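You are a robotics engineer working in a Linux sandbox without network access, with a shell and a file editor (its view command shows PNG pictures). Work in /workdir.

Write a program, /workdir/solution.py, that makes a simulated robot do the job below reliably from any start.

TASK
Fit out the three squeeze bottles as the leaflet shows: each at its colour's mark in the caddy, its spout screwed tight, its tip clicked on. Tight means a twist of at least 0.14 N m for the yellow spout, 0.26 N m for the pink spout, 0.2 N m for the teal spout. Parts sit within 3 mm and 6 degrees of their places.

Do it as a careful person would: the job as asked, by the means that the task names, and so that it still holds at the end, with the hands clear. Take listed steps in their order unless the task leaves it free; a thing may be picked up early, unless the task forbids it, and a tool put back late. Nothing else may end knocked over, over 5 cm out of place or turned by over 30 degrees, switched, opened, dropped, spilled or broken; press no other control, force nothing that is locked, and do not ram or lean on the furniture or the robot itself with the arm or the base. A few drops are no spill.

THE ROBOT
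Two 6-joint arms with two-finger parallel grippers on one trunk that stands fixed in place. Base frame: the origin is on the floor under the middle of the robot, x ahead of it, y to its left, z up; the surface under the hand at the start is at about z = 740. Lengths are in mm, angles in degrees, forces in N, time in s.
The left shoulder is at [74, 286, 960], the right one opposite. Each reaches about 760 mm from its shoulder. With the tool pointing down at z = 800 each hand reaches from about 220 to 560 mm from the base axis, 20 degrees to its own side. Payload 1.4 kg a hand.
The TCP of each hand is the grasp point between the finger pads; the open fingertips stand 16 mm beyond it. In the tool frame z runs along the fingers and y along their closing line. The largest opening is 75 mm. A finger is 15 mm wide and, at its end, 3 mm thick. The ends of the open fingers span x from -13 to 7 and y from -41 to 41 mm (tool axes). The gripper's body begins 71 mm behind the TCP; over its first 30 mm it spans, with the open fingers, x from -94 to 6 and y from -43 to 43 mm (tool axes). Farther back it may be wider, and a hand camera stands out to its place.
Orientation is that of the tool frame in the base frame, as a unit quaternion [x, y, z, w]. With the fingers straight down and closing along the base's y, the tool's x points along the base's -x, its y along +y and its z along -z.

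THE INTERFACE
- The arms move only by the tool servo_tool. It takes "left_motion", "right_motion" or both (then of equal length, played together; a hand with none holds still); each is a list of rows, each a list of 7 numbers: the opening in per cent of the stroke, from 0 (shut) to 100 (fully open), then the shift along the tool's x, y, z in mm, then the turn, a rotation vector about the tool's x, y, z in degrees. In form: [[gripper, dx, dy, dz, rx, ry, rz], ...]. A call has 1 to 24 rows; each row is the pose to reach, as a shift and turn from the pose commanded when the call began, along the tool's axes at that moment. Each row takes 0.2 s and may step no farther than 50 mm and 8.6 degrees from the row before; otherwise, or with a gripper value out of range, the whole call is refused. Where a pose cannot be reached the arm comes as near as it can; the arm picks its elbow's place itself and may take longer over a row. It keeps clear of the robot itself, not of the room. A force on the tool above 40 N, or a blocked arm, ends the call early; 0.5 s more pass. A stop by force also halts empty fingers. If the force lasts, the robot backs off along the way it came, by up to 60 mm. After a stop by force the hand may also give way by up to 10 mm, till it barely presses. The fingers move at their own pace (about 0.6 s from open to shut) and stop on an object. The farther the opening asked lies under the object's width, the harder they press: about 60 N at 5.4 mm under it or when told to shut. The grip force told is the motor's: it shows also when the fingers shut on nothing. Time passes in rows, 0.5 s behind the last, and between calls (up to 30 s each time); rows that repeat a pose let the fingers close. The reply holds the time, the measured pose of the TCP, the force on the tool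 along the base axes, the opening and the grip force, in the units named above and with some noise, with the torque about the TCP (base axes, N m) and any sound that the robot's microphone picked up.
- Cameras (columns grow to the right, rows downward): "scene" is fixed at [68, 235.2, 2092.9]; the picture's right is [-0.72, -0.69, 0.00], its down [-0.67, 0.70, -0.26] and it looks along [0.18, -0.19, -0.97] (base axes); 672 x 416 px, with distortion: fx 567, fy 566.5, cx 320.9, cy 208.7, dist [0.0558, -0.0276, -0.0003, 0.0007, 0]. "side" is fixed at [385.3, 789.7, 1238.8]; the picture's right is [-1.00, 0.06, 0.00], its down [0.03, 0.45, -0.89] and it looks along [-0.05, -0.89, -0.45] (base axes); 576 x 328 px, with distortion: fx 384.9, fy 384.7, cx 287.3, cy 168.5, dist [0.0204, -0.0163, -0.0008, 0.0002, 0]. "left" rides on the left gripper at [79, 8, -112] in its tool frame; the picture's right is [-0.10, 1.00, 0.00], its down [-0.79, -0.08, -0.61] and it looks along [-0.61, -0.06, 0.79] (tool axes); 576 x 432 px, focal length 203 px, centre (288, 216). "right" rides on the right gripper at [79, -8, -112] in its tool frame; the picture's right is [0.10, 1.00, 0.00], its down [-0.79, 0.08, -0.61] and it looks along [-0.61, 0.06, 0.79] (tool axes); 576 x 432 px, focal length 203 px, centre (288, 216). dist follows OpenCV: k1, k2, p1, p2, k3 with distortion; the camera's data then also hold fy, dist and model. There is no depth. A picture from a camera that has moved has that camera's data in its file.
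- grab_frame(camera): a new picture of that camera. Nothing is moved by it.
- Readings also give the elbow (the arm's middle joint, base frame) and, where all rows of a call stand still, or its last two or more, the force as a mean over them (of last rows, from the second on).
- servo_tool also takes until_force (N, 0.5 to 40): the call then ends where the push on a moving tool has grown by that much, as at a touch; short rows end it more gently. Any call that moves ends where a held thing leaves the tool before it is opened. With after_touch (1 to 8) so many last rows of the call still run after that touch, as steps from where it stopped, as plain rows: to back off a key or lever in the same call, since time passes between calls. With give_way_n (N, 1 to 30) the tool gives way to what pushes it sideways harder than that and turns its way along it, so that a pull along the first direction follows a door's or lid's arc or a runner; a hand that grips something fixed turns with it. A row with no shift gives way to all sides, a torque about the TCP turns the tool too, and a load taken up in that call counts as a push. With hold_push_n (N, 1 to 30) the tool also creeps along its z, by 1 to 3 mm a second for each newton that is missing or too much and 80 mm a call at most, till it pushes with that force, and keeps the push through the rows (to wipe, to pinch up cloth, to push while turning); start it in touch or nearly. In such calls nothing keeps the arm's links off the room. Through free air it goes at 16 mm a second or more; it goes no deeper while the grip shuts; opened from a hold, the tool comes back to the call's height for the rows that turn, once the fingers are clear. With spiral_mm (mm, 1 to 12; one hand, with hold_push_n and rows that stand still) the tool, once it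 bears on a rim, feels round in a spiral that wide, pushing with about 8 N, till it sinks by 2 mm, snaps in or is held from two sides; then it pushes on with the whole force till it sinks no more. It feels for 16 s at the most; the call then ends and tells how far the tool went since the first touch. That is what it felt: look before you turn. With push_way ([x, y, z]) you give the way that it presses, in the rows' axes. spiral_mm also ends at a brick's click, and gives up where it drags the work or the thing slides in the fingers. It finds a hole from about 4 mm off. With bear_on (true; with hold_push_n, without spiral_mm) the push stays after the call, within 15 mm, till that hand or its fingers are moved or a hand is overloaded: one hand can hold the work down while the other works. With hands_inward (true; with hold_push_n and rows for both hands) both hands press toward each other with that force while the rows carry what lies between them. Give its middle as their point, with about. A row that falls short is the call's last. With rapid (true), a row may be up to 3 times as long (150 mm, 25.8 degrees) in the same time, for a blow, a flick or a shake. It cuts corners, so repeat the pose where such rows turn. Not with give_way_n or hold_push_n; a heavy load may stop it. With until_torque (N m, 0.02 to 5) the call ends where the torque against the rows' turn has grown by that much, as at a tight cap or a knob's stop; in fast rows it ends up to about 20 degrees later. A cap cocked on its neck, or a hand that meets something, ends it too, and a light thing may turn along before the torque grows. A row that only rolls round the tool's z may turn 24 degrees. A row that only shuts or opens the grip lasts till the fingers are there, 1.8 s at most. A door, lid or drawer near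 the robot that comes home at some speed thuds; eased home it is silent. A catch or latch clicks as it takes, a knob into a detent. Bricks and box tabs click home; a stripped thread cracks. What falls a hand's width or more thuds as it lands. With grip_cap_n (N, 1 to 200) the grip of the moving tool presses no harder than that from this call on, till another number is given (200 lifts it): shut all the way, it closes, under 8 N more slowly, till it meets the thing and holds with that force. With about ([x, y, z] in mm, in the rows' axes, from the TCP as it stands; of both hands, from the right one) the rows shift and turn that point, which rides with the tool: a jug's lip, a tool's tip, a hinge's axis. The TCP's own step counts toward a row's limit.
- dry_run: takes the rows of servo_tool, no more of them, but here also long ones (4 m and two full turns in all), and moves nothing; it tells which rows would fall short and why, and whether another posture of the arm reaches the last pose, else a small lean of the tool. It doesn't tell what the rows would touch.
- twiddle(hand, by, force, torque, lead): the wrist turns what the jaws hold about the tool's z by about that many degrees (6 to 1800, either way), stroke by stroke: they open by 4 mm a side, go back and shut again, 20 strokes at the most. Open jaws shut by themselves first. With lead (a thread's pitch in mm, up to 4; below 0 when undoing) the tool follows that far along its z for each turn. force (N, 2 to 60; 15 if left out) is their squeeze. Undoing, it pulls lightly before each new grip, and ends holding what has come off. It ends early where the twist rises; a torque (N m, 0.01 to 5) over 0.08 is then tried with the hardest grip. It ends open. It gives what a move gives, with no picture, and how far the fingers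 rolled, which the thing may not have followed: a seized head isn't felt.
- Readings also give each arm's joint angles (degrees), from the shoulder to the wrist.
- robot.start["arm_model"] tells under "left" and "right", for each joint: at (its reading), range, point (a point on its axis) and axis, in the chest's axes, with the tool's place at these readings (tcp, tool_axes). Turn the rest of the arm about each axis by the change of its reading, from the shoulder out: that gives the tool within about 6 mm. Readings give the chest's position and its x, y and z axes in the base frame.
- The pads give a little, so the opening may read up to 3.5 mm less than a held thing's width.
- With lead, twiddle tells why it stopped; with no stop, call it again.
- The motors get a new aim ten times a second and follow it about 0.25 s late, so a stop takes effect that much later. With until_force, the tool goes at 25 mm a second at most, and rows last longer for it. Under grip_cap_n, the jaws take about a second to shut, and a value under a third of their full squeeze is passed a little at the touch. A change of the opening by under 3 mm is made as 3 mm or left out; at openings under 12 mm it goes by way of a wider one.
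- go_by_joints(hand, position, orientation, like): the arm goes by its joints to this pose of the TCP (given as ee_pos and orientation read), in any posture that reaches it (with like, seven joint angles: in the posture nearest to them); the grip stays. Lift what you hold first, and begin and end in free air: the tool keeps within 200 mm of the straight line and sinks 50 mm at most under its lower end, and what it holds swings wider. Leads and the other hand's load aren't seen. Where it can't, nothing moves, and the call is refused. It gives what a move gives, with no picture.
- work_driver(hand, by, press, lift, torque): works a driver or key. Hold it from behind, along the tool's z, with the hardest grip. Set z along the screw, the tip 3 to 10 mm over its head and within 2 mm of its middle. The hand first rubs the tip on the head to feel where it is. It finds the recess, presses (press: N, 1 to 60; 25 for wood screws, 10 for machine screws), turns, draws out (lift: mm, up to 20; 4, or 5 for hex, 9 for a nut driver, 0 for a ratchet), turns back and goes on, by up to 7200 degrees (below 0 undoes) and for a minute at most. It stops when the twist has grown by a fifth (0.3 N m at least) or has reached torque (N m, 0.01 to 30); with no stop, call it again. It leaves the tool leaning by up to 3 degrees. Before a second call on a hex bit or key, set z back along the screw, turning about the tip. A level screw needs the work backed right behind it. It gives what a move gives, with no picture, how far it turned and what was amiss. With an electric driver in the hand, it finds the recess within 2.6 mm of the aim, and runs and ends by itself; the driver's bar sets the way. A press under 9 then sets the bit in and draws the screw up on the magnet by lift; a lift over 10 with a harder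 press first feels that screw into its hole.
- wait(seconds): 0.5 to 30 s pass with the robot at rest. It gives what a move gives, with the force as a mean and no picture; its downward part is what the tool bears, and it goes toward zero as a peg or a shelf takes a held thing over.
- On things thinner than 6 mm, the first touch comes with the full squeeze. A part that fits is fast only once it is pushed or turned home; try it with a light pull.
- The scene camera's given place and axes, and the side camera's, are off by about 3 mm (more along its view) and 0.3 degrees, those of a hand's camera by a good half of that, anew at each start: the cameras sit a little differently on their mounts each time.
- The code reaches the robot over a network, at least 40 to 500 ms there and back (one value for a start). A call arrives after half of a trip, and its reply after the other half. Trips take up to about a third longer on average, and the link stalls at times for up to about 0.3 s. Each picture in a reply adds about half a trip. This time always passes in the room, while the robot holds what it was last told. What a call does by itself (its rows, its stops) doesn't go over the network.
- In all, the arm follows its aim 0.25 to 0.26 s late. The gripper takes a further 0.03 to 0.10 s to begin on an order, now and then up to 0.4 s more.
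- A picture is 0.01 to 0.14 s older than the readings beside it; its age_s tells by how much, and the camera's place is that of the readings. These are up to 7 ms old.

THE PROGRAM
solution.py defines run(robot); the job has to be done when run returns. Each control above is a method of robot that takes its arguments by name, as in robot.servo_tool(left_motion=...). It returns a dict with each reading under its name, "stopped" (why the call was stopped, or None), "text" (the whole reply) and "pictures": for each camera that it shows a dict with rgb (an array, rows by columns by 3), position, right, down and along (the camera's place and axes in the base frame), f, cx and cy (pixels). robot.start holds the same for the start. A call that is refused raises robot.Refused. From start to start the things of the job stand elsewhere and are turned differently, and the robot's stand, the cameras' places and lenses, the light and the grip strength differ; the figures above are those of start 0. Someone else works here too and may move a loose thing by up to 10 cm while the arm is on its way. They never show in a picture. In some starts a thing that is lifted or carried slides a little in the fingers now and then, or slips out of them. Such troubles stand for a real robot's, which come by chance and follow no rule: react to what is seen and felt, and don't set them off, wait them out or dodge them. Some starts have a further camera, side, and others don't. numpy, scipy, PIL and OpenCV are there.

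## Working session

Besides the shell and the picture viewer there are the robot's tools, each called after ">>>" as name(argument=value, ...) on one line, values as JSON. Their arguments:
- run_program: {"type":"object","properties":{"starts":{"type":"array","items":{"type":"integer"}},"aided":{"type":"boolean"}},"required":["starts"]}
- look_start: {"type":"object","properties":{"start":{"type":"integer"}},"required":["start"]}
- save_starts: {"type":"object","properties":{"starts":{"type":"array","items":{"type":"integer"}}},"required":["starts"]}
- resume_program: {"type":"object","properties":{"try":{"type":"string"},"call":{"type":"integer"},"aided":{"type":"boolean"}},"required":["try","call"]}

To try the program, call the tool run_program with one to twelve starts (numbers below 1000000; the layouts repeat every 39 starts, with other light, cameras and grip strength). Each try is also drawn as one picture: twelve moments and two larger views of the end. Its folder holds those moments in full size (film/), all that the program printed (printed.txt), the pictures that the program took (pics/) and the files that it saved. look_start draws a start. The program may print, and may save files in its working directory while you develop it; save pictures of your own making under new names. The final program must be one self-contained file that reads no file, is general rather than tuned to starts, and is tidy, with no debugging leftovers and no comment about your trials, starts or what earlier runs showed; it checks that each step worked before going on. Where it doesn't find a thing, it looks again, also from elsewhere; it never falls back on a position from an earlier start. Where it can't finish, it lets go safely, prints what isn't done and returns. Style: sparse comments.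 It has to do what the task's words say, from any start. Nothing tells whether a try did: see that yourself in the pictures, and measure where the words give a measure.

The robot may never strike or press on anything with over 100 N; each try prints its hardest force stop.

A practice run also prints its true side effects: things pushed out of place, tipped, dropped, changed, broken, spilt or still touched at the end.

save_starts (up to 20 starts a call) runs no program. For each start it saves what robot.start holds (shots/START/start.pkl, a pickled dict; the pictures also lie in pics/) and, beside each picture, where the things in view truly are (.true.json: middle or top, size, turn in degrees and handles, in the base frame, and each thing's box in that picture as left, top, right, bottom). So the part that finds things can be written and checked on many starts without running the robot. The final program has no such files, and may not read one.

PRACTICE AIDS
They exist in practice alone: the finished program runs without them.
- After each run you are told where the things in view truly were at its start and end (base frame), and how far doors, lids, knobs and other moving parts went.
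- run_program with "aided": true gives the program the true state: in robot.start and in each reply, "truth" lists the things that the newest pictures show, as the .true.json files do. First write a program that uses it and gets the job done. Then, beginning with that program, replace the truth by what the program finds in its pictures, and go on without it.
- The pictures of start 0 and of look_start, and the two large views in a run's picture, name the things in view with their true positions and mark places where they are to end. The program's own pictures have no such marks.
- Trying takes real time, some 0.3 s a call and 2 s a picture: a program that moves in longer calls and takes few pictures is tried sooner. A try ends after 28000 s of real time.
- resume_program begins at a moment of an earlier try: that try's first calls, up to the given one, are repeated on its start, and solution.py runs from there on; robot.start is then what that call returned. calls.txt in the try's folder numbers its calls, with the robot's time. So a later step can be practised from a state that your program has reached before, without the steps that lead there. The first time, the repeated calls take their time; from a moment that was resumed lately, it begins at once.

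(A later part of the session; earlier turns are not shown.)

View /workdir/v1.png

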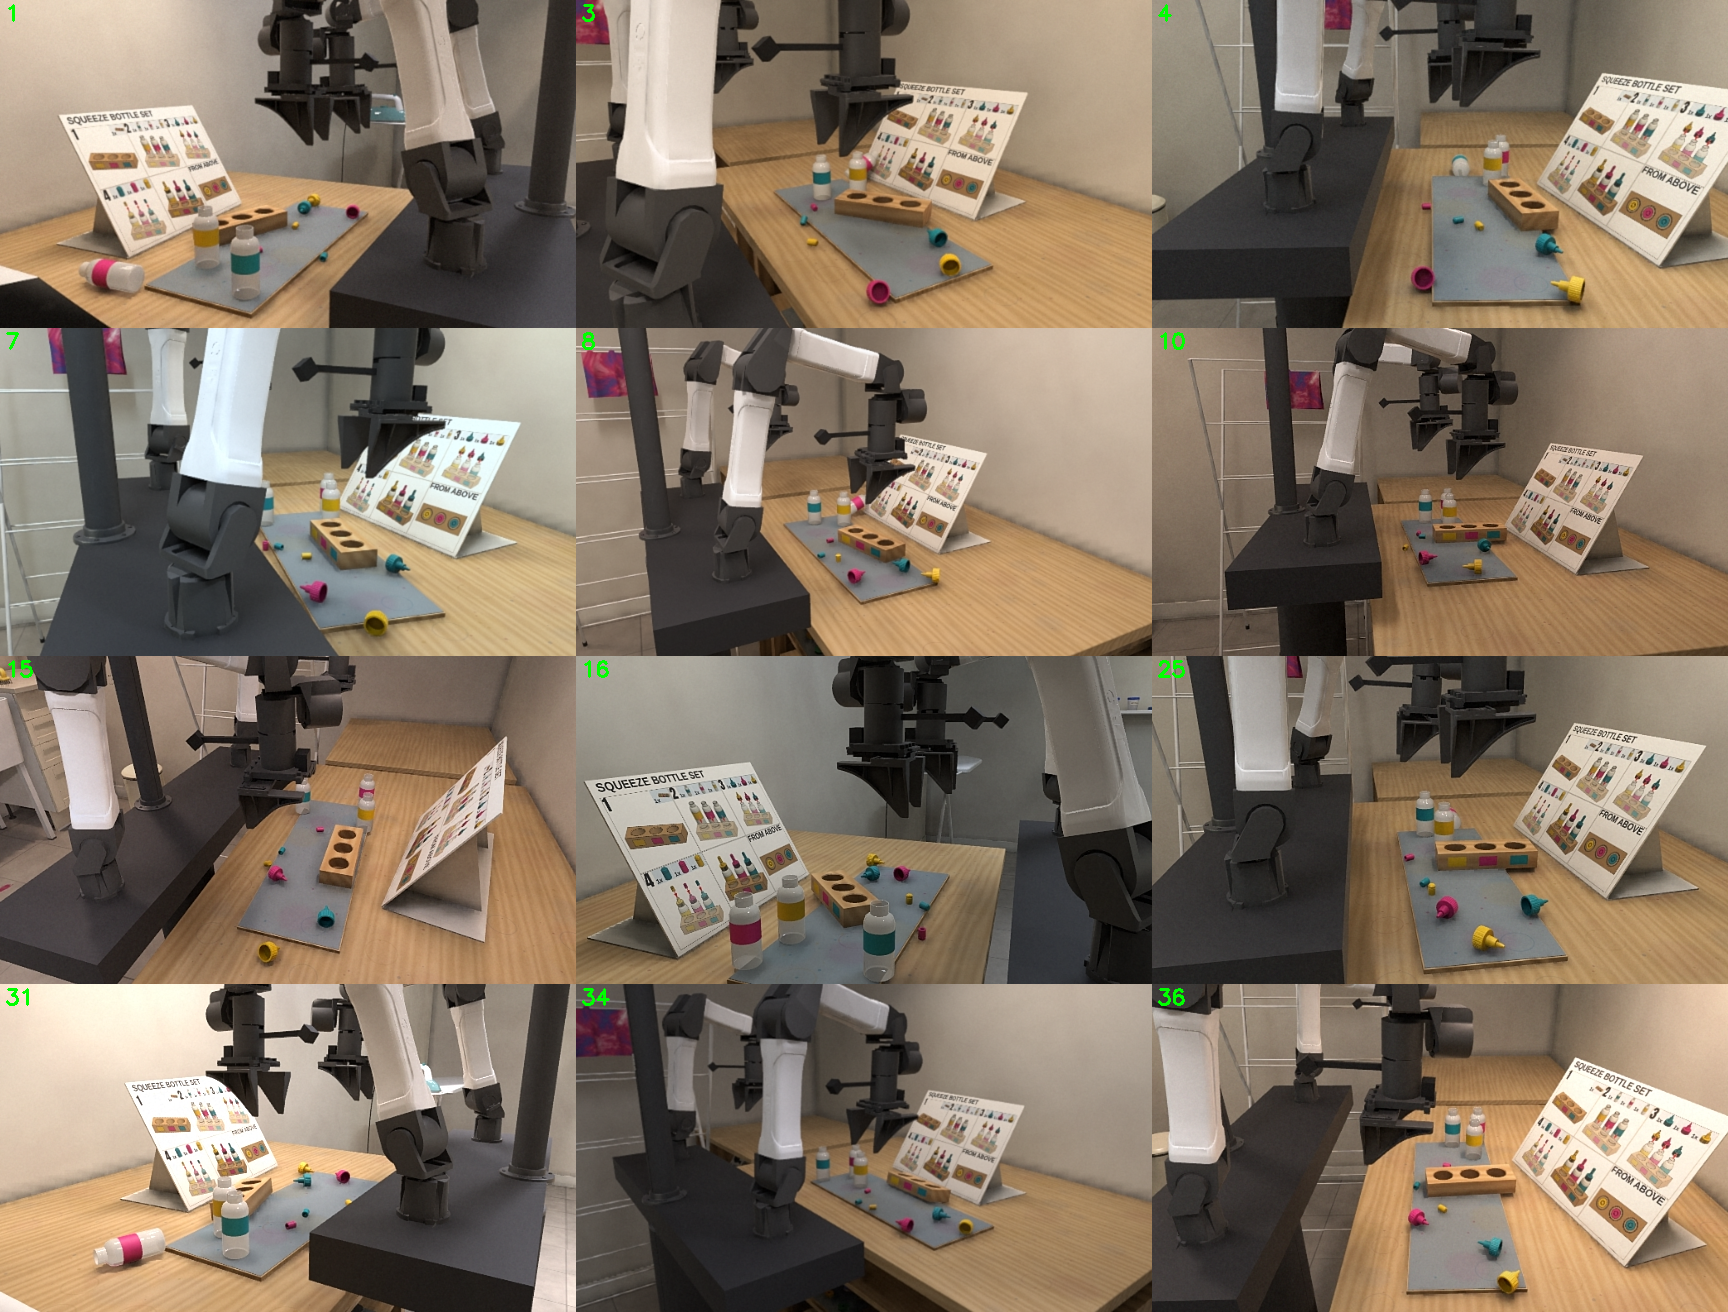

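View /workdir/v2.png

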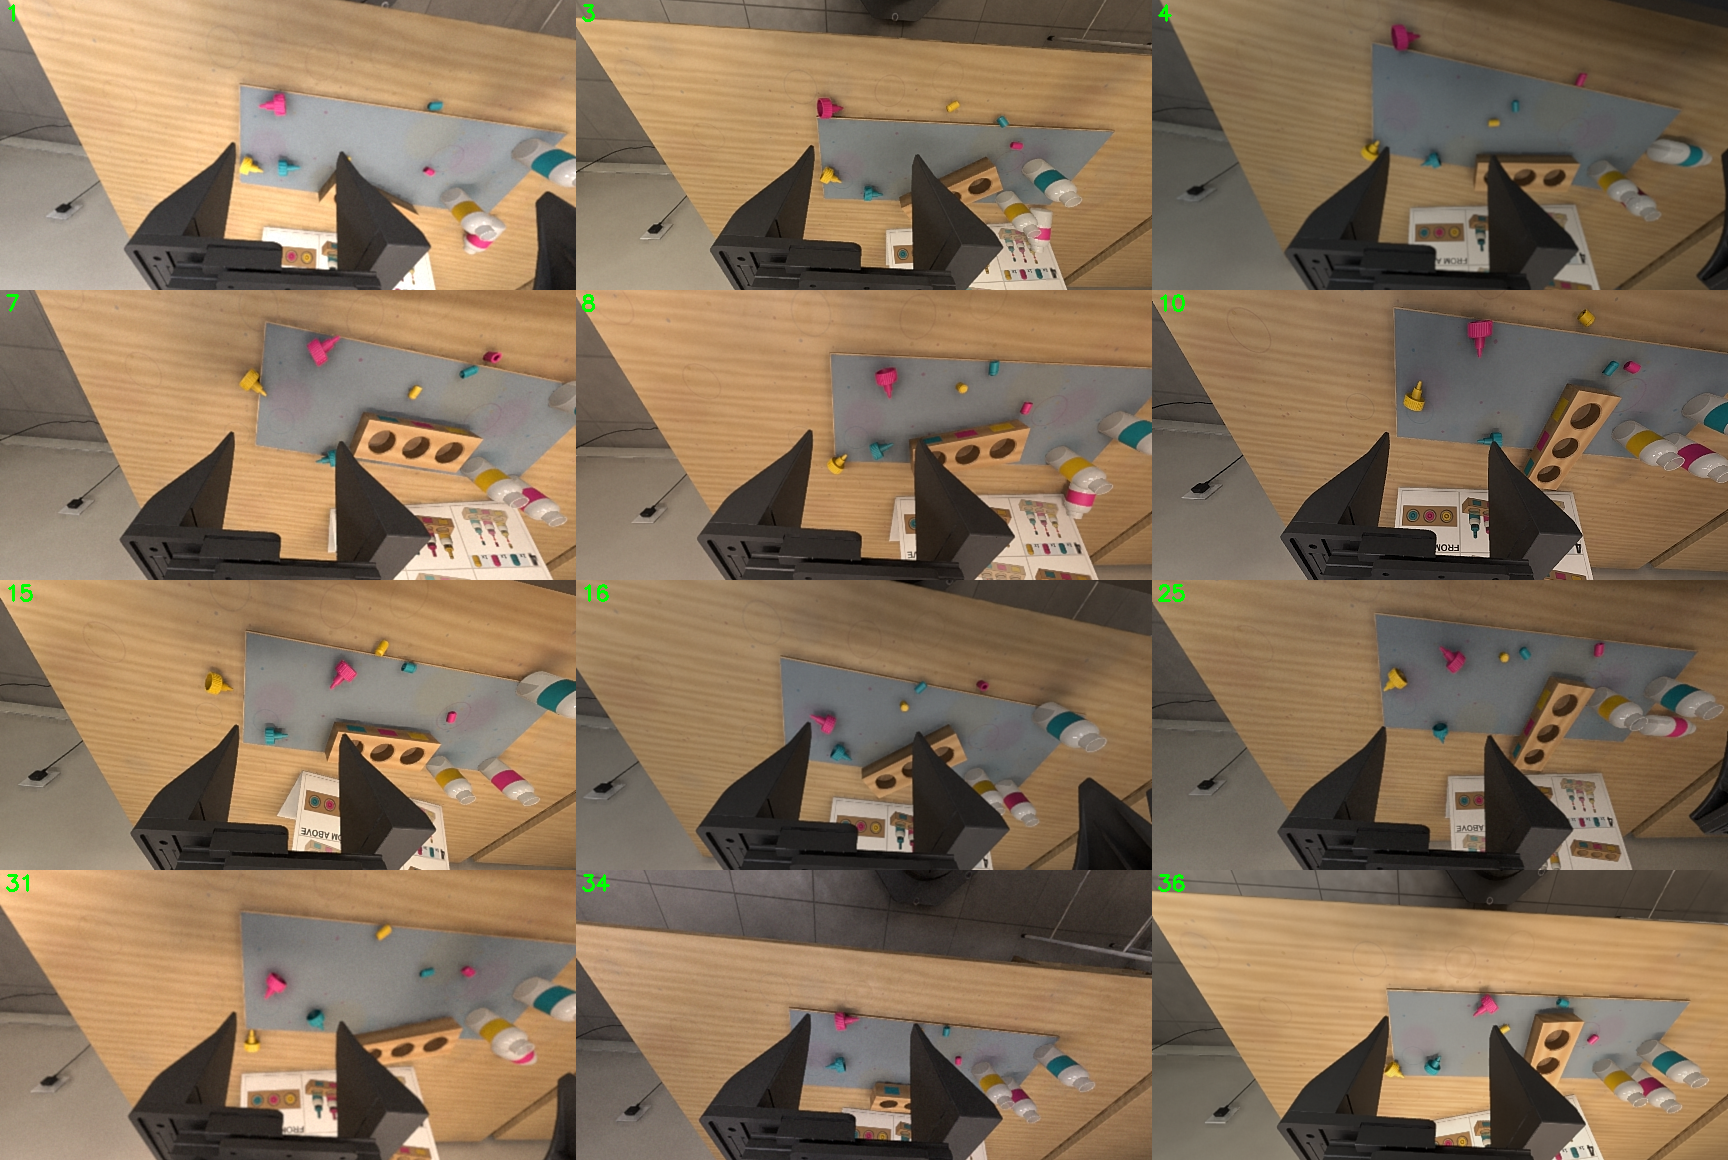

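View /workdir/v3.png

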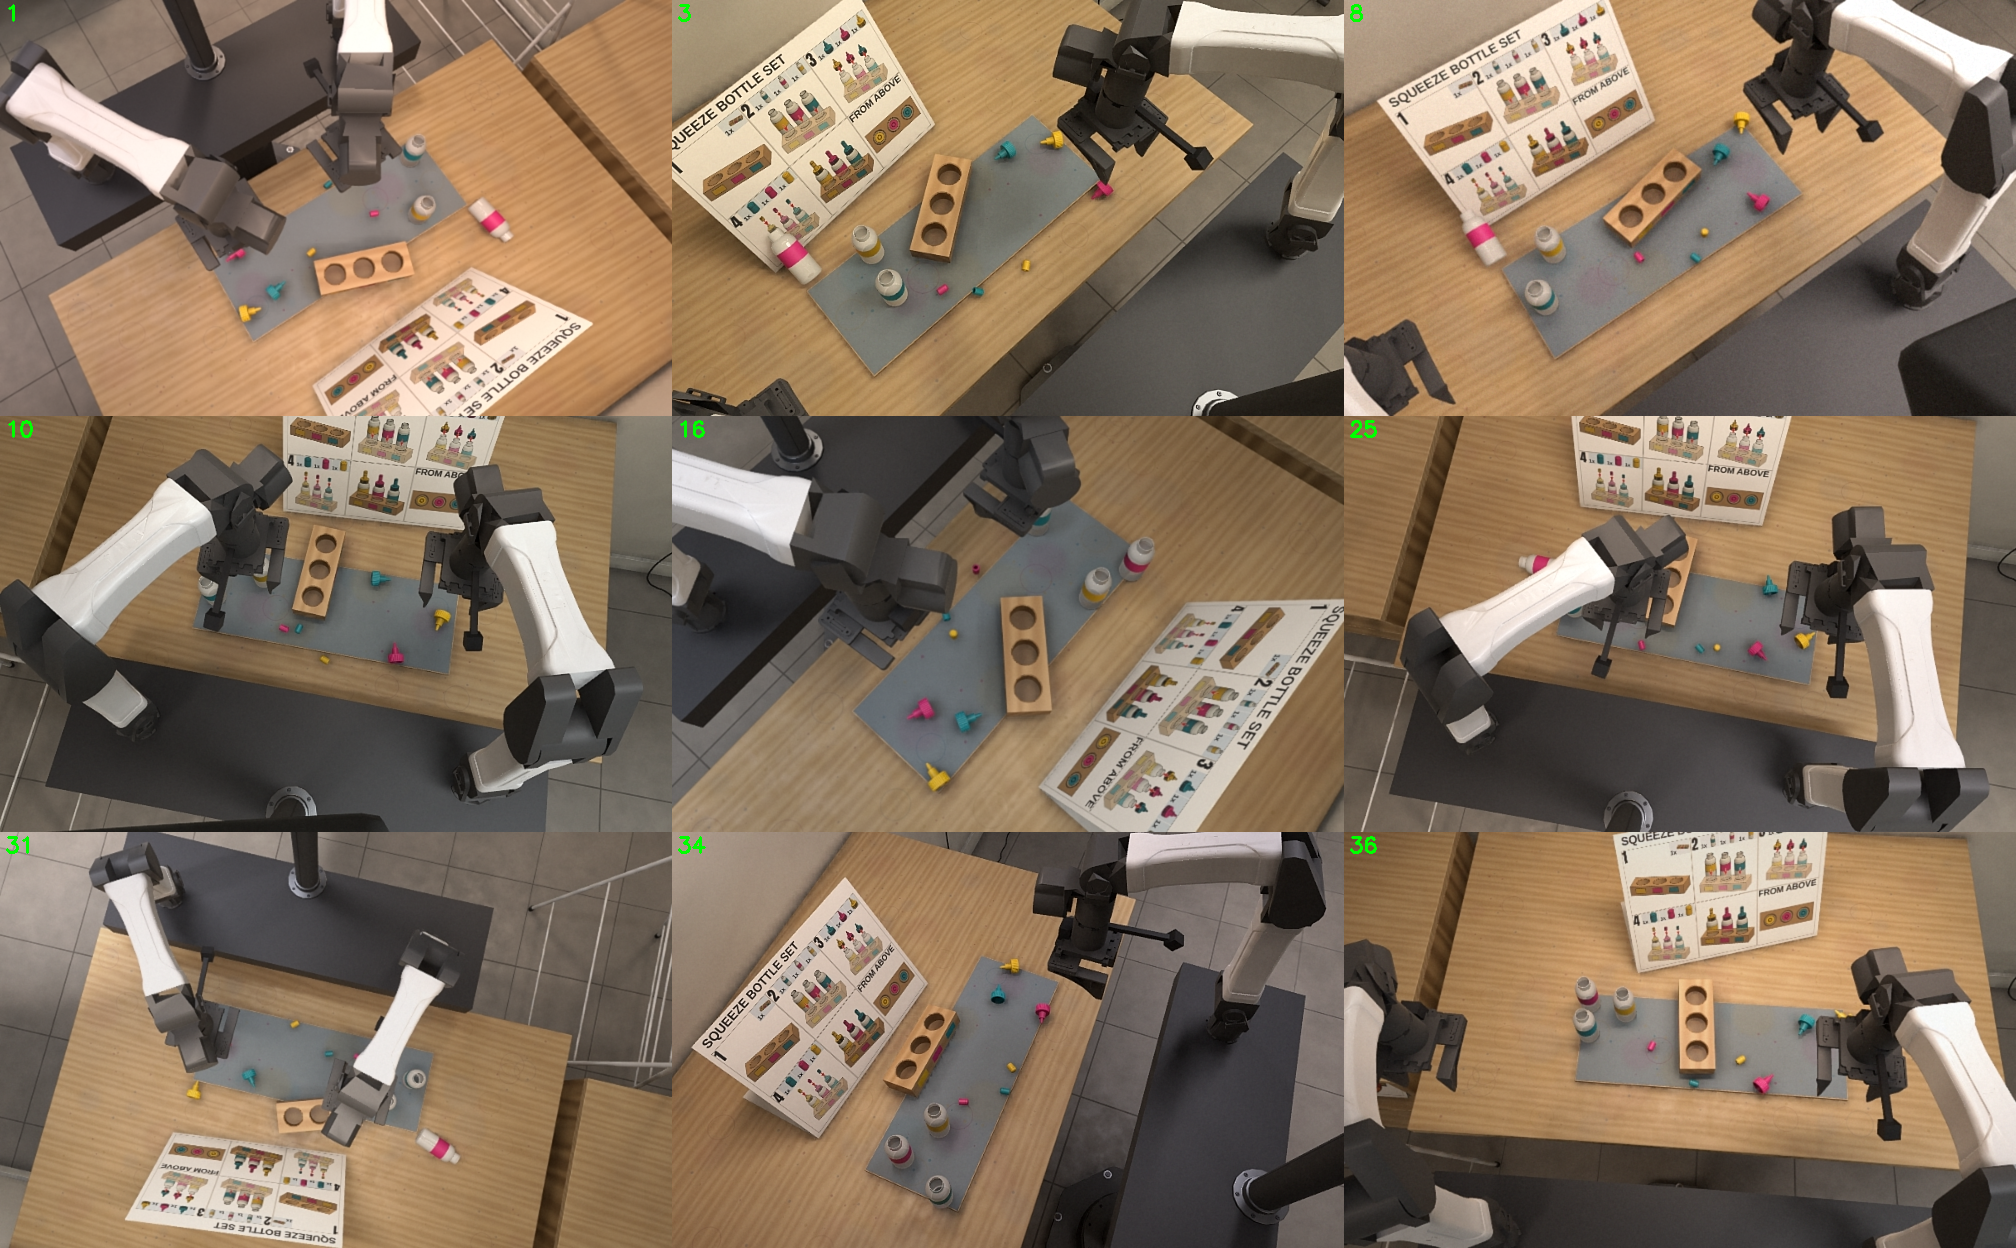

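```bash
cd /workdir; cat > solution.py <<'E'
import numpy as np, time, pickle, os
from scipy.spatial.transform import Rotation as Ro
def run(robot):
    print([a for a in dir(robot) if not a.startswith('_')])
    t=time.time()
    r=robot.servo_tool(left_motion=[[100,0,0,0,0,0,0]]*3)
    print(time.time()-t, list(r.keys()), list(r['pictures'].keys())); print(r['text'])
    t=time.time()
    r=robot.grab_frame(camera='left')
    print(time.time()-t, list(r.keys()), list(r['pictures'].keys())); print(r['text']); print(r.get('truth'))
    t=time.time()
    r=robot.servo_tool(right_motion=[[100,0,0,15*i,0,0,0] for i in range(1,8)])
    print(time.time()-t); print(r['text'])
    r=robot.wait(seconds=1); print(r['text'])
    r=robot.dry_run(right_motion=[[100,0,0,0,0,80,0],[100,-600,0,0,0,0,0]]); print(r)
    r=robot.grab_frame(camera='right')
    r=robot.servo_tool(right_motion=[[0,0,0,0,0,0,0]]); print(r['text'])
    r=robot.grab_frame(camera='right')
    r=robot.grab_frame(camera='side')
    print(os.getcwd())
    open('hello.txt','w').write('x')
E
```

```text
(no output)
```

>>> run_program(starts=[0], aided=true)

```text
start 0: the program ran to its end; ended at 8 s after 9 calls; force stops 0; side effects: none; picture: runs/003_start0/film.png
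truly, at the start (base frame, mm): bottle caddy middle [400.0, -40.0, 767.0], turned -90.0 degrees; yellow squeeze bottle middle [454.0, 122.0, 801.0], turned -151.0 degrees; pink squeeze bottle middle [406.0, 293.0, 761.0], turned 179.0 degrees; teal squeeze bottle middle [318.0, 195.0, 801.0], turned -54.0 degrees; yellow spout middle [427.0, -355.0, 752.0], turned -172.0 degrees; yellow tip middle [343.0, -88.0, 755.0], turned 38.0 degrees; pink spout middle [291.0, -210.0, 765.0], turned -63.0 degrees; pink tip middle [267.0, 32.0, 755.0], turned 21.0 degrees; teal spout middle [431.0, -196.0, 765.0], turned 67.0 degrees; teal tip middle [287.0, -63.0, 755.0], turned 59.0 degrees; bottle board middle [365.0, -40.0, 744.0], turned -90.0 degrees; bottle leaflet middle [666.0, -72.0, 873.0], turned -105.0 degrees
truly, at the end (base frame, mm): bottle caddy middle [400.0, -40.0, 767.0], turned -90.0 degrees; yellow squeeze bottle middle [454.0, 122.0, 801.0], turned -151.0 degrees; pink squeeze bottle middle [406.0, 293.0, 761.0], turned 179.0 degrees; teal squeeze bottle middle [318.0, 195.0, 801.0], turned -54.0 degrees; yellow spout middle [427.0, -355.0, 752.0], turned -172.0 degrees; yellow tip middle [343.0, -88.0, 755.0], turned 38.0 degrees; pink spout middle [291.0, -210.0, 765.0], turned -63.0 degrees; pink tip middle [267.0, 32.0, 755.0], turned 21.0 degrees; teal spout middle [431.0, -196.0, 765.0], turned 67.0 degrees; teal tip middle [287.0, -63.0, 755.0], turned 59.0 degrees; bottle board middle [365.0, -40.0, 744.0], turned -90.0 degrees; bottle leaflet middle [666.0, -72.0, 873.0], turned -105.0 degrees
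49.0, 785.0]}, {'name': 'yellow squeeze bottle', 'centre': [454.0, 122.0, 801.0], 'size': [43.0, 43.0, 105.0], 'yaw': -151.0, 'tilt': 0, 'foot_top_z': [749.0, 854.0]}, {'name': 'pink squeeze bottle', 'centre': [406.0, 293.0, 761.0], 'size': [43.0, 43.0, 105.0], 'yaw': 179.0, 'tilt': 90, 'foot_top_z': [736.0, 786.0]}, {'name': 'teal squeeze bottle', 'centre': [318.0, 195.0, 801.0], 'size': [43.0, 43.0, 105.0], 'yaw': -54.0, 'tilt': 0, 'foot_top_z': [749.0, 854.0]}, {'name': 'yellow spout', 'centre': [427.0, -355.0, 752.0], 'size': [32.0, 32.0, 42.0], 'yaw': -172.0, 'tilt': 118, 'foot_top_z': [723.0, 781.0]}, {'name': 'yellow tip', 'centre': [343.0, -88.0, 755.0], 'size': [13.0, 13.0, 19.0], 'yaw': 38.0, 'tilt': 90, 'foot_top_z': [748.0, 763.0]}, {'name': 'pink spout', 'centre': [291.0, -210.0, 765.0], 'size': [32.0, 32.0, 42.0], 'yaw': -63.0, 'tilt': 90, 'foot_top_z': [747.0, 783.0]}, {'name': 'pink tip', 'centre': [267.0, 32.0, 755.0], 'size': [13.0, 13.0, 19.0], 'yaw': 21.0, 'tilt': 90, 'foot_top_z': [748.0, 763.0]}, {'name': 'teal spout', 'centre': [431.0, -196.0, 765.0], 'size': [32.0, 32.0, 42.0], 'yaw': 67.0, 'tilt': 90, 'foot_top_z': [747.0, 783.0]}, {'name': 'teal tip', 'centre': [287.0, -63.0, 755.0], 'size': [13.0, 13.0, 19.0], 'yaw': 59.0, 'tilt': 90, 'foot_top_z': [748.0, 763.0]}, {'name': 'bottle board', 'centre': [365.0, -40.0, 744.0], 'size': [560.0, 200.0, 9.0], 'yaw': -90.0, 'tilt': 0, 'foot_top_z': [740.0, 749.0]}, {'name': 'bottle leaflet', 'centre': [666.0, -72.0, 873.0], 'size': [420.0, 193.0, 265.0], 'yaw': -105.0, 'tilt': 0, 'foot_top_z': [740.0, 1005.0]}], 'pictures': {}}
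time_s: 7.4
left_ee_pos: [267.9, 56.3, 977.3]
left_orientation: [0.004, 1.0, -0.002, 0.007]
left_wrist_force: [0.4, 0.3, 0.4]
left_mean force: [-0.09, 0.04, -0.32]
left_ft_torque: [0.0, -0.01, 0.01]
left_gripper_width: 75.0
left_gripper_force: 0.1
left_joint angles: [44.3, 16.7, 0.0, 85.8, 76.8, 90.4, 43.8]
left_elbow: [129.0, 233.0, 1213.0]
right_ee_pos: [331.4, -215.5, 877.2]
right_orientation: [-0.002, 1.0, 0.009, 0.009]
right_wrist_force: [0.4, -0.1, 1.2]
right_mean force: [0.13, -0.47, 1.11]
right_ft_torque: [-0.02, 0.01, 0.0]
right_gripper_width: 0.0
right_gripper_force: 46.0
right_joint angles: [14.6, 15.1, 0.0, 111.2, 52.5, 89.3, 14.4]
right_elbow: [145.9, -277.8, 1215.0]
right joints allow a turn about the tool's z of: [100.0, -140.0]
chest position: [0.2, -0.0, 960.1]
chest axes: [[1.0, 0.0, 0.0], [0.0, 1.0, 0.0], [0.0, 0.0, 1.0]]
/workdir/runs/003_start0
```

```bash
cd /workdir; find . -newer solution.py -type f | head -50
```

```text
./runs/003_start0/solution.py
./runs/003_start0/hello.txt
./runs/003_start0/printed.txt
```

```bash
cd /workdir/runs/003_start0; ls -R . ; cat calls.txt; cut -c1-900 printed.txt | grep -v "^left_\(el\|joint\|ft\|grip\)" | head -120
```

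```text
.:
calls.txt
film
film.png
hello.txt
pics
printed.txt
solution.py

./film:
00_0s.png
01_0s.png
02_0s.png
03_6s.png
04_6s.png
05_6s.png
06_6s.png
07_6s.png
08_6s.png
09_8s.png
10_8s.png
11_8s.png

./pics:
000_left.json
000_left.png
000_right.json
000_right.png
000_scene.json
000_scene.png
000_side.json
000_side.png
002_left.json
002_left.png
007_right.json
007_right.png
009_right.json
009_right.png
010_side.json
010_side.png
1 1.3 s servo_tool
2 1.5 s grab_frame
3 3.8 s servo_tool
4 5.5 s wait
5 5.8 s dry_run
6 6.0 s grab_frame
7 7.4 s servo_tool
8 7.7 s grab_frame
9 8.0 s grab_frame
['Refused', 'start']
1.5508031845092773 ['stopped', 'text', 'time_s', 'left_ee_pos', 'left_orientation', 'left_wrist_force', 'left_mean force', 'left_ft_torque', 'left_gripper_width', 'left_gripper_force', 'left_joint angles', 'left_elbow', 'right_ee_pos', 'right_orientation', 'right_wrist_force', 'right_mean force', 'right_ft_torque', 'right_gripper_width', 'right_gripper_force', 'right_joint angles', 'right_elbow', "left joints allow a turn about the tool's z of", 'chest position', 'chest axes', 'truth', 'pictures'] []
time_s: 1.3
left_ee_pos: [267.9, 56.3, 977.3]
left_orientation: [0.004, 1.0, -0.002, 0.007]
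left_wrist_force: [-0.5, -0.2, 1.5]
left_mean force: [-0.29, -0.07, -0.06]
right_ee_pos: [328.4, -217.1, 975.7]
right_orientation: [-0.002, 1.0, 0.006, 0.0]
right_wrist_force: [0.3, 0.6, -0.3]
right_mean force: [0.14, -0.13, -0.2]
right_ft_torque: [0.01, 0.0, 0.0]
right_gripper_width: 75.0
right_gripper_force: 0.2
right_joint angles: [14.5, 11.0, 0.0, 93.5, 75.4, 89.3, 14.3]
right_elbow: [128.3, -282.0, 1219.1]
left joints allow a turn about the tool's z of: [170.0, -70.0]
chest position: [0.2, -0.0, 960.1]
chest axes: [[1.0, 0.0, 0.0], [0.0, 1.0, 0.0], [0.0, 0.0, 1.0]]
1.148808240890503 ['stopped', 'text', 'taken', 'truth', 'pictures'] ['left']
taken
[{'name': 'bottle caddy', 'centre': [400.0, -40.0, 767.0], 'size': [200.0, 72.0, 36.0], 'yaw': -90.0, 'tilt': 0, 'foot_top_z': [749.0, 785.0]}, {'name': 'yellow squeeze bottle', 'centre': [454.0, 122.0, 801.0], 'size': [43.0, 43.0, 105.0], 'yaw': -151.0, 'tilt': 0, 'foot_top_z': [749.0, 854.0]}, {'name': 'pink squeeze bottle', 'centre': [406.0, 293.0, 761.0], 'size': [43.0, 43.0, 105.0], 'yaw': 179.0, 'tilt': 90, 'foot_top_z': [736.0, 786.0]}, {'name': 'teal squeeze bottle', 'centre': [318.0, 195.0, 801.0], 'size': [43.0, 43.0, 105.0], 'yaw': -54.0, 'tilt': 0, 'foot_top_z': [749.0, 854.0]}, {'name': 'yellow spout', 'centre': [427.0, -355.0, 752.0], 'size': [32.0, 32.0, 42.0], 'yaw': -172.0, 'tilt': 118, 'foot_top_z': [723.0, 781.0]}, {'name': 'yellow tip', 'centre': [343.0, -88.0, 755.0], 'size': [13.0, 13.0, 19.0], 'yaw': 38.0, 'tilt': 90, 'foot_top_z': [748.0, 763.0]}, {'name': 'pink s
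2.2338225841522217
time_s: 3.8
left_ee_pos: [267.9, 56.3, 977.3]
left_orientation: [0.004, 1.0, -0.002, 0.007]
left_wrist_force: [-0.3, 0.3, 0.1]
right_ee_pos: [327.6, -216.5, 879.2]
right_orientation: [-0.003, 1.0, 0.006, 0.0]
right_wrist_force: [-0.7, -0.6, 1.0]
right_ft_torque: [-0.01, 0.04, 0.04]
right_gripper_width: 75.0
right_gripper_force: 0.1
right_joint angles: [14.7, 15.0, 0.0, 111.0, 53.8, 89.3, 14.4]
right_elbow: [144.9, -277.9, 1214.8]
right joints allow a turn about the tool's z of: [100.0, -140.0]
chest position: [0.2, -0.0, 960.1]
chest axes: [[1.0, 0.0, 0.0], [0.0, 1.0, 0.0], [0.0, 0.0, 1.0]]
time_s: 5.5
left_ee_pos: [267.9, 56.3, 977.3]
left_orientation: [0.004, 1.0, -0.002, 0.007]
left_wrist_force: [1.0, 0.6, -0.6]
left_mean force: [0.13, 0.0, -0.07]
right_ee_pos: [331.6, -215.3, 877.4]
right_orientation: [-0.003, 1.0, 0.009, 0.009]
right_wrist_force: [0.0, -0.1, 1.9]
right_mean force: [0.13, -0.05, 1.37]
right_ft_torque: [0.02, 0.04, 0.0]
right_gripper_width: 75.0
right_gripper_force: 0.0
right_joint angles: [14.7, 15.0, 0.0, 111.2, 52.5, 89.3, 14.4]
right_elbow: [145.9, -277.8, 1215.0]
chest position: [0.2, -0.0, 960.1]
chest axes: [[1.0, 0.0, 0.0], [0.0, 1.0, 0.0], [0.0, 0.0, 1.0]]
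{'stopped': None, 'text': 'right hand would fall short: row 1, 2 (row 1: joint 4 at its end (1 is at the shoulder); short by 1.0 mm and 46.0 degrees; no clear posture reaches the last pose from here)', 'right hand would fall short': 'row 1, 2 (row 1: joint 4 at its end (1 is at the shoulder); short by 1.0 mm and 46.0 degrees; no clear posture reaches the last pose from here)', 'truth': [{'name': 'bottle caddy', 'centre': [400.0, -40.0, 767.0], 'size': [200.0, 72.0, 36.0], 'yaw': -90.0, 'tilt': 0, 'foot_top_z': [749.0, 785.0]}, {'name': 'yellow squeeze bottle', 'centre': [454.0, 122.0, 801.0], 'size': [43.0, 43.0, 105.0], 'yaw': -151.0, 'tilt': 0, 'foot_top_z': [749.0, 854.0]}, {'name': 'pink squeeze bottle', 'centre': [406.0, 293.0, 761.0], 'size': [43.0, 43.0, 105.0], 'yaw': 179.0, 'tilt': 90, 'foot_top_z': [736.0, 786.0]}, {'name': 'teal squeeze bottle', 'centre': [318.0, 195.0, 801.0]
time_s: 7.4
left_ee_pos: [267.9, 56.3, 977.3]
left_orientation: [0.004, 1.0, -0.002, 0.007]
left_wrist_force: [0.4, 0.3, 0.4]
left_mean force: [-0.09, 0.04, -0.32]
right_ee_pos: [331.4, -215.5, 877.2]
right_orientation: [-0.002, 1.0, 0.009, 0.009]
right_wrist_force: [0.4, -0.1, 1.2]
right_mean force: [0.13, -0.47, 1.11]
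right_ft_torque: [-0.02, 0.01, 0.0]
right_gripper_width: 0.0
right_gripper_force: 46.0
right_joint angles: [14.6, 15.1, 0.0, 111.2, 52.5, 89.3, 14.4]
right_elbow: [145.9, -277.8, 1215.0]
right joints allow a turn about the tool's z of: [100.0, -140.0]
chest position: [0.2, -0.0, 960.1]
chest axes: [[1.0, 0.0, 0.0], [0.0, 1.0, 0.0], [0.0, 0.0, 1.0]]
/workdir/runs/003_start0
```

```bash
cd /workdir/runs/003_start0; python3 -c "
import cv2,numpy as np
print(cv2.imread('film.png').shape, cv2.imread('film/03_6s.png').shape)
a=cv2.imread('pics/007_right.png');b=cv2.imread('pics/009_right.png');c=cv2.imread('pics/010_side.png')
c=cv2.resize(c[20:236,200:488],None,fx=2,fy=2,interpolation=cv2.INTER_CUBIC)
cv2.imwrite('../../v1.png',np.hstack([a,b,c]))
"
```

```text
(1000, 1280, 3) (400, 640, 3)
```

View /workdir/v1.png

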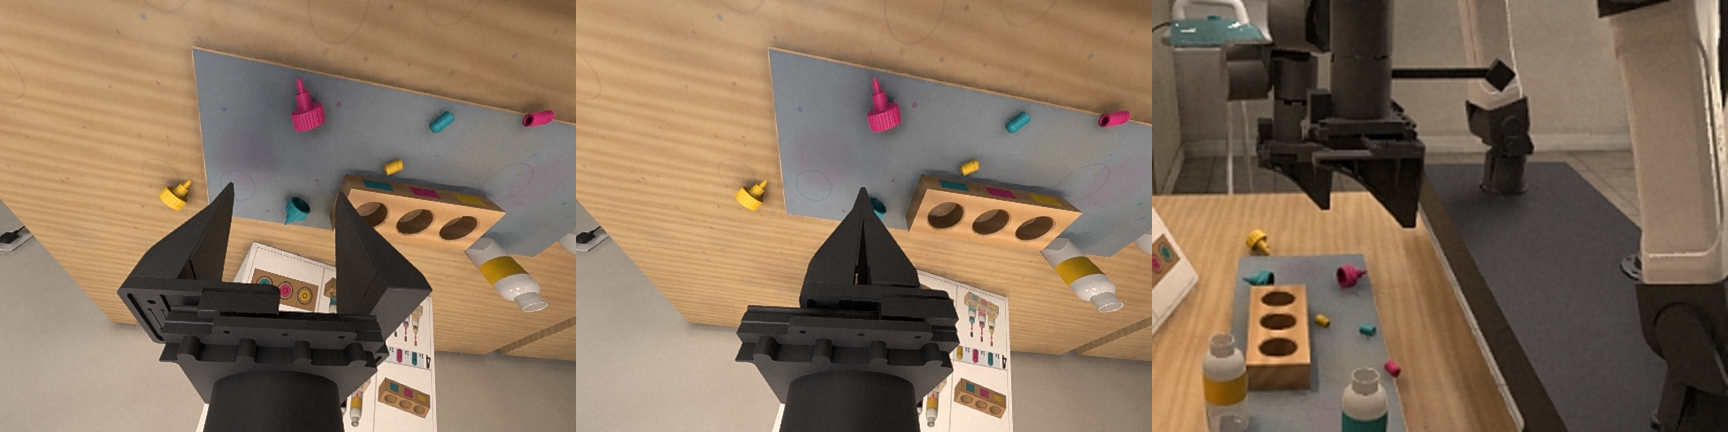

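View /workdir/runs/003_start0/film.png

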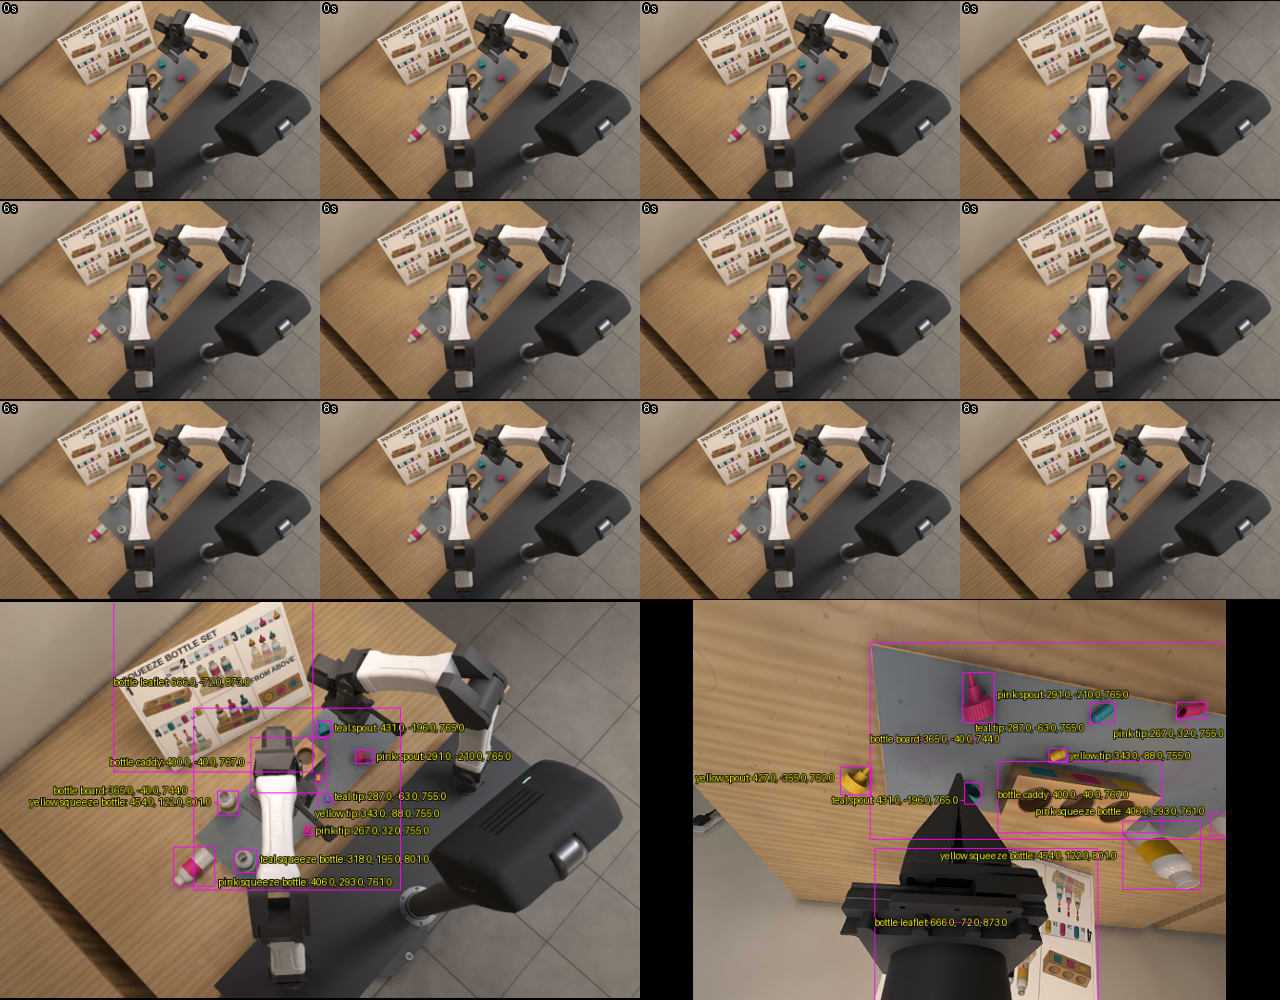

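```bash
cd /workdir; cat > k0.py <<'E'
import pickle,numpy as np
from scipy.spatial.transform import Rotation as Ro
np.set_printoptions(precision=2,suppress=True,linewidth=150)
idx=[0,1,3,4,5,6]
for s in [0,3,7,15]:
  d=pickle.load(open(f'shots/{s}/start.pkl','rb'))
  for h in ['left','right']:
    m=d['arm_model'][h]
    P=np.array(m['point'])[idx];A=np.array(m['axis'])[idx];q=np.array(m['at'])[idx]
    q0=np.array([0,0,90,90,90,0.])
    R=np.eye(3);t=np.zeros(3);out=[]
    for i in range(6):
        out.append((R@P[i]+t,R@A[i]))
        Ri=Ro.from_rotvec(A[i]/np.linalg.norm(A[i])*np.radians(q0[i]-q[i])).as_matrix()
        t=R@(P[i]-Ri@P[i])+t;R=R@Ri
    if s==0:
        for o in out: print(h,o)
    print(s,h,R@np.array(m['tcp'])+t,(R@np.array(m['tool_axes']).T).ravel(), np.array(m['tcp'])+d['chest position']-d[h+'_ee_pos'])
E
python3 k0.py
```

```text
left (array([ 60. , 300. , -40.9]), array([ 0.,  0., -1.]))
left (array([ 80.01, 299.97,   0.  ]), array([0., 1., 0.]))
left (array([ 80.02, 300.  , 264.04]), array([ 0.,  1., -0.]))
left (array([325.01, 299.98, 324.02]), array([0., 1., 0.]))
left (array([364.53, 299.99, 249.95]), array([ 1.,  0., -0.]))
left (array([325.01, 299.98, 214.71]), array([0., 0., 1.]))
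0 left [281.02 300.04  83.7 ] [-1. -0. -0. -0.  1. -0.  0. -0. -1.] [ 0.3 -0.2  0.2]
right (array([  60. , -300. ,  -40.9]), array([0., 0., 1.]))
right (array([  80.03, -300.03,    0.  ]), array([-0.,  1.,  0.]))
right (array([  80.  , -299.97,  263.94]), array([-0.,  1.,  0.]))
right (array([ 325.04, -300.  ,  323.98]), array([-0.,  1.,  0.]))
right (array([ 364.5 , -299.96,  250.06]), array([-1., -0., -0.]))
right (array([ 325.04, -300.  ,  214.67]), array([-0., -0., -1.]))
0 right [ 280.96 -299.99   83.76] [-1.  0. -0.  0.  1. -0. -0. -0. -1.] [ 0.3 -0.1  0.2]
3 left [281.01 299.94  83.64] [-1.  0. -0.  0.  1. -0.  0. -0. -1.] [ 0.3 -0.3  0. ]
3 right [ 280.96 -299.91   83.67] [-1. -0. -0. -0.  1.  0.  0.  0. -1.] [ 0.1 -0.2  0. ]
7 left [280.92 300.    83.71] [-1.  0. -0.  0.  1. -0.  0. -0. -1.] [ 0.  -0.1  0.1]
7 right [ 281.02 -300.03   83.68] [-1. -0. -0. -0.  1.  0.  0.  0. -1.] [-0.1 -0.3  0.1]
15 left [281.   300.05  83.67] [-1.  0. -0.  0.  1.  0.  0. -0. -1.] [ 0.1 -0.1  0.2]
15 right [ 281.   -300.05   83.7 ] [-1. -0. -0. -0.  1. -0.  0. -0. -1.] [ 0.  -0.1  0. ]
```

```bash
mkdir -p /workdir/dev && cd /workdir/dev; cat > kin.py <<'E'
import numpy as np
from scipy.spatial.transform import Rotation

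DOWN = np.diag([-1.0, 1.0, -1.0])
SIDE = {'left': 1.0, 'right': -1.0}
UPPER, FORE, FORE_BEND = 264.0, np.hypot(245.0, 60.0), np.arctan2(60.0, 245.0)
WRIST_DROP, TCP_FROM_WRIST = 74.0, np.array([44.0, 0.0, 166.3])
LOW = np.radians([-148, -88, -88, -178, -88, -118])
HIGH = np.radians([148, 118, 85, -2, 88, 118])


def rot(v):
    v = np.asarray(v, float)
    t = np.sqrt(v @ v)
    if t < 1e-12:
        return np.eye(3)
    k = np.array([[0, -v[2], v[1]], [v[2], 0, -v[0]], [-v[1], v[0], 0]]) / t
    return np.eye(3) + np.sin(t) * k + (1 - np.cos(t)) * k @ k


def rotvec(R):
    return Rotation.from_matrix(R).as_rotvec()


def rx(a):
    c, s = np.cos(a), np.sin(a)
    return np.array([[1, 0, 0], [0, c, -s], [0, s, c]])


def ry(a):
    c, s = np.cos(a), np.sin(a)
    return np.array([[c, 0, s], [0, 1, 0], [-s, 0, c]])


def rz(a):
    c, s = np.cos(a), np.sin(a)
    return np.array([[c, -s, 0], [s, c, 0], [0, 0, 1]])


def pose(R, p):
    T = np.eye(4)
    T[:3, :3], T[:3, 3] = R, p
    return T


def inv(T):
    return pose(T[:3, :3].T, -T[:3, :3].T @ T[:3, 3])


def chain(hand, a):
    """Joint points, joint axes and the tool pose for the angles a."""
    R1 = rz(a[0])
    base = np.array([60.0, 300.0 * SIDE[hand], 960.0])
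    shoulder = base + R1 @ [20.0, 0, 0]
    elbow = shoulder + R1 @ ry(a[1]) @ [0, 0, UPPER]
    wrist = elbow + R1 @ ry(a[1] + a[2]) @ [245.0, 0, 60.0]
    R4 = R1 @ ry(a[1] + a[2] + a[3] + np.pi / 2 - np.pi / 2)
    knuckle = wrist + R4 @ [0, 0, -WRIST_DROP]
    R5 = R4 @ rx(a[4])
    R = R5 @ rz(a[5]) @ DOWN
    points = np.array([base, shoulder, elbow, wrist, knuckle, knuckle])
    axes = np.array([[0, 0, 1.0], R1[:, 1], R1[:, 1], R1[:, 1], R4[:, 0], R5[:, 2]])
    return points, axes, pose(R, knuckle + R @ TCP_FROM_WRIST)


def fk(hand, a):
    return chain(hand, a)[2]


def ik(hand, T):
    """Elbow-up joint angles for a tool pose, or None where it is out of reach."""
    R = T[:3, :3]
    w = T[:3, 3] - R @ TCP_FROM_WRIST - [60.0, 300.0 * SIDE[hand], 960.0]
    a1 = np.arctan2(w[1], w[0])
    M = rz(-a1) @ R @ DOWN
    a5 = np.arcsin(np.clip(-M[1, 2], -1, 1))
    pitch = np.arctan2(M[0, 2], M[2, 2])
    a6 = np.arctan2(M[1, 0], M[1, 1])
    r = np.hypot(w[0], w[1]) - 20.0 + WRIST_DROP * np.sin(pitch)
    z = w[2] + WRIST_DROP * np.cos(pitch)
    d = np.hypot(r, z)
    if not 60 < d < UPPER + FORE - 0.5:
        return None
    a2 = np.arctan2(r, z) - np.arccos((UPPER ** 2 + d * d - FORE ** 2) / (2 * UPPER * d))
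    a23 = FORE_BEND - np.arctan2(z - UPPER * np.cos(a2), r - UPPER * np.sin(a2))
    return np.array([a1, a2, a23 - a2, pitch - a23, a5, a6])


def angles_read(hand, q):
    s = SIDE[hand]
    return np.radians([-s * q[0], q[1], q[3] - 90, q[4] - 90, s * (q[5] - 90), s * q[6]])


def margin(a):
    return -1.0 if a is None else float(min((a - LOW).min(), (HIGH - a).min()))
E
sed -i 's/ + np.pi \/ 2 - np.pi \/ 2//' kin.py
cat > t0.py <<'E'
from kin import *
import pickle
np.set_printoptions(precision=2,suppress=True,linewidth=150)
for s in [0,3,7]:
  d=pickle.load(open(f'../shots/{s}/start.pkl','rb'))
  for h in ['left','right']:
    a=angles_read(h,d['arm_model'][h]['at']);T=fk(h,a)
    Tm=pose(Rotation.from_quat(d[h+'_orientation']).as_matrix(),d[h+'_ee_pos'])
    print(T[:3,3]-d[h+'_ee_pos'],np.degrees(a),np.degrees(ik(h,Tm)-a))
# reach with tool down, best roll, per lean
for z in [760,800,860,900,950]:
  out=[]
  for lean in [-45,-30,-20,-10,0,10,20,45,70,90]:
    ok=[r for r in range(100,900,5) if margin(ik('right',pose(ry(-np.radians(lean))@DOWN,[60+r,-300,z])))>0.02]
    out.append((lean,min(ok),max(ok)) if ok else (lean,))
  print(z,out)
E
python3 t0.py
```

```text
[ 0.1  -0.24  0.1 ] [-44.32  16.7   -4.17 -13.2    0.43  43.8 ] [ 0.04 -0.12  0.18 -0.12 -0.04  0.02]
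[ 0.14 -0.12  0.05] [ 14.54  11.     3.47 -14.64   0.7  -14.34] [ 0.05 -0.02  0.04 -0.02 -0.03 -0.02]
[ 0.17 -0.17  0.16] [ 33.05   6.22   1.2   -7.41   0.36 -32.59] [ 0.02 -0.02  0.06 -0.05  0.05 -0.02]
[ 0.06 -0.15  0.14] [ 28.95  11.86   1.36 -14.39  -0.76 -28.64] [ 0.03  0.03  0.   -0.01 -0.    0.01]
[ 0.04 -0.   -0.01] [ 36.55   4.4    2.47  -7.64   0.56 -36.12] [ 0.02 -0.05  0.04 -0.04 -0.03  0.  ]
[-0.07 -0.18  0.02] [ 29.37  12.47   1.68 -14.35   0.51 -28.91] [ 0.05  0.1  -0.12  0.09 -0.05 -0.05]
760 [(-45, 100, 275), (-30, 100, 350), (-20, 100, 400), (-10, 100, 445), (0, 100, 490), (10, 100, 530), (20, 145, 570), (45, 250, 670), (70, 415, 740), (90, 585, 750)]
800 [(-45, 100, 260), (-30, 100, 335), (-20, 100, 390), (-10, 100, 440), (0, 100, 485), (10, 100, 525), (20, 105, 570), (45, 240, 670), (70, 370, 745), (90, 570, 760)]
860 [(-45, 100, 215), (-30, 100, 300), (-20, 100, 360), (-10, 100, 415), (0, 100, 470), (10, 100, 510), (20, 100, 555), (45, 135, 660), (70, 320, 745), (90, 525, 770)]
900 [(-45, 100, 170), (-30, 100, 255), (-20, 100, 325), (-10, 100, 390), (0, 100, 450), (10, 100, 500), (20, 100, 540), (45, 115, 650), (70, 295, 740), (90, 475, 775)]
950 [(-45,), (-30, 100, 145), (-20, 100, 250), (-10, 100, 335), (0, 100, 410), (10, 100, 470), (20, 100, 520), (45, 100, 635), (70, 200, 730), (90, 345, 770)]
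```

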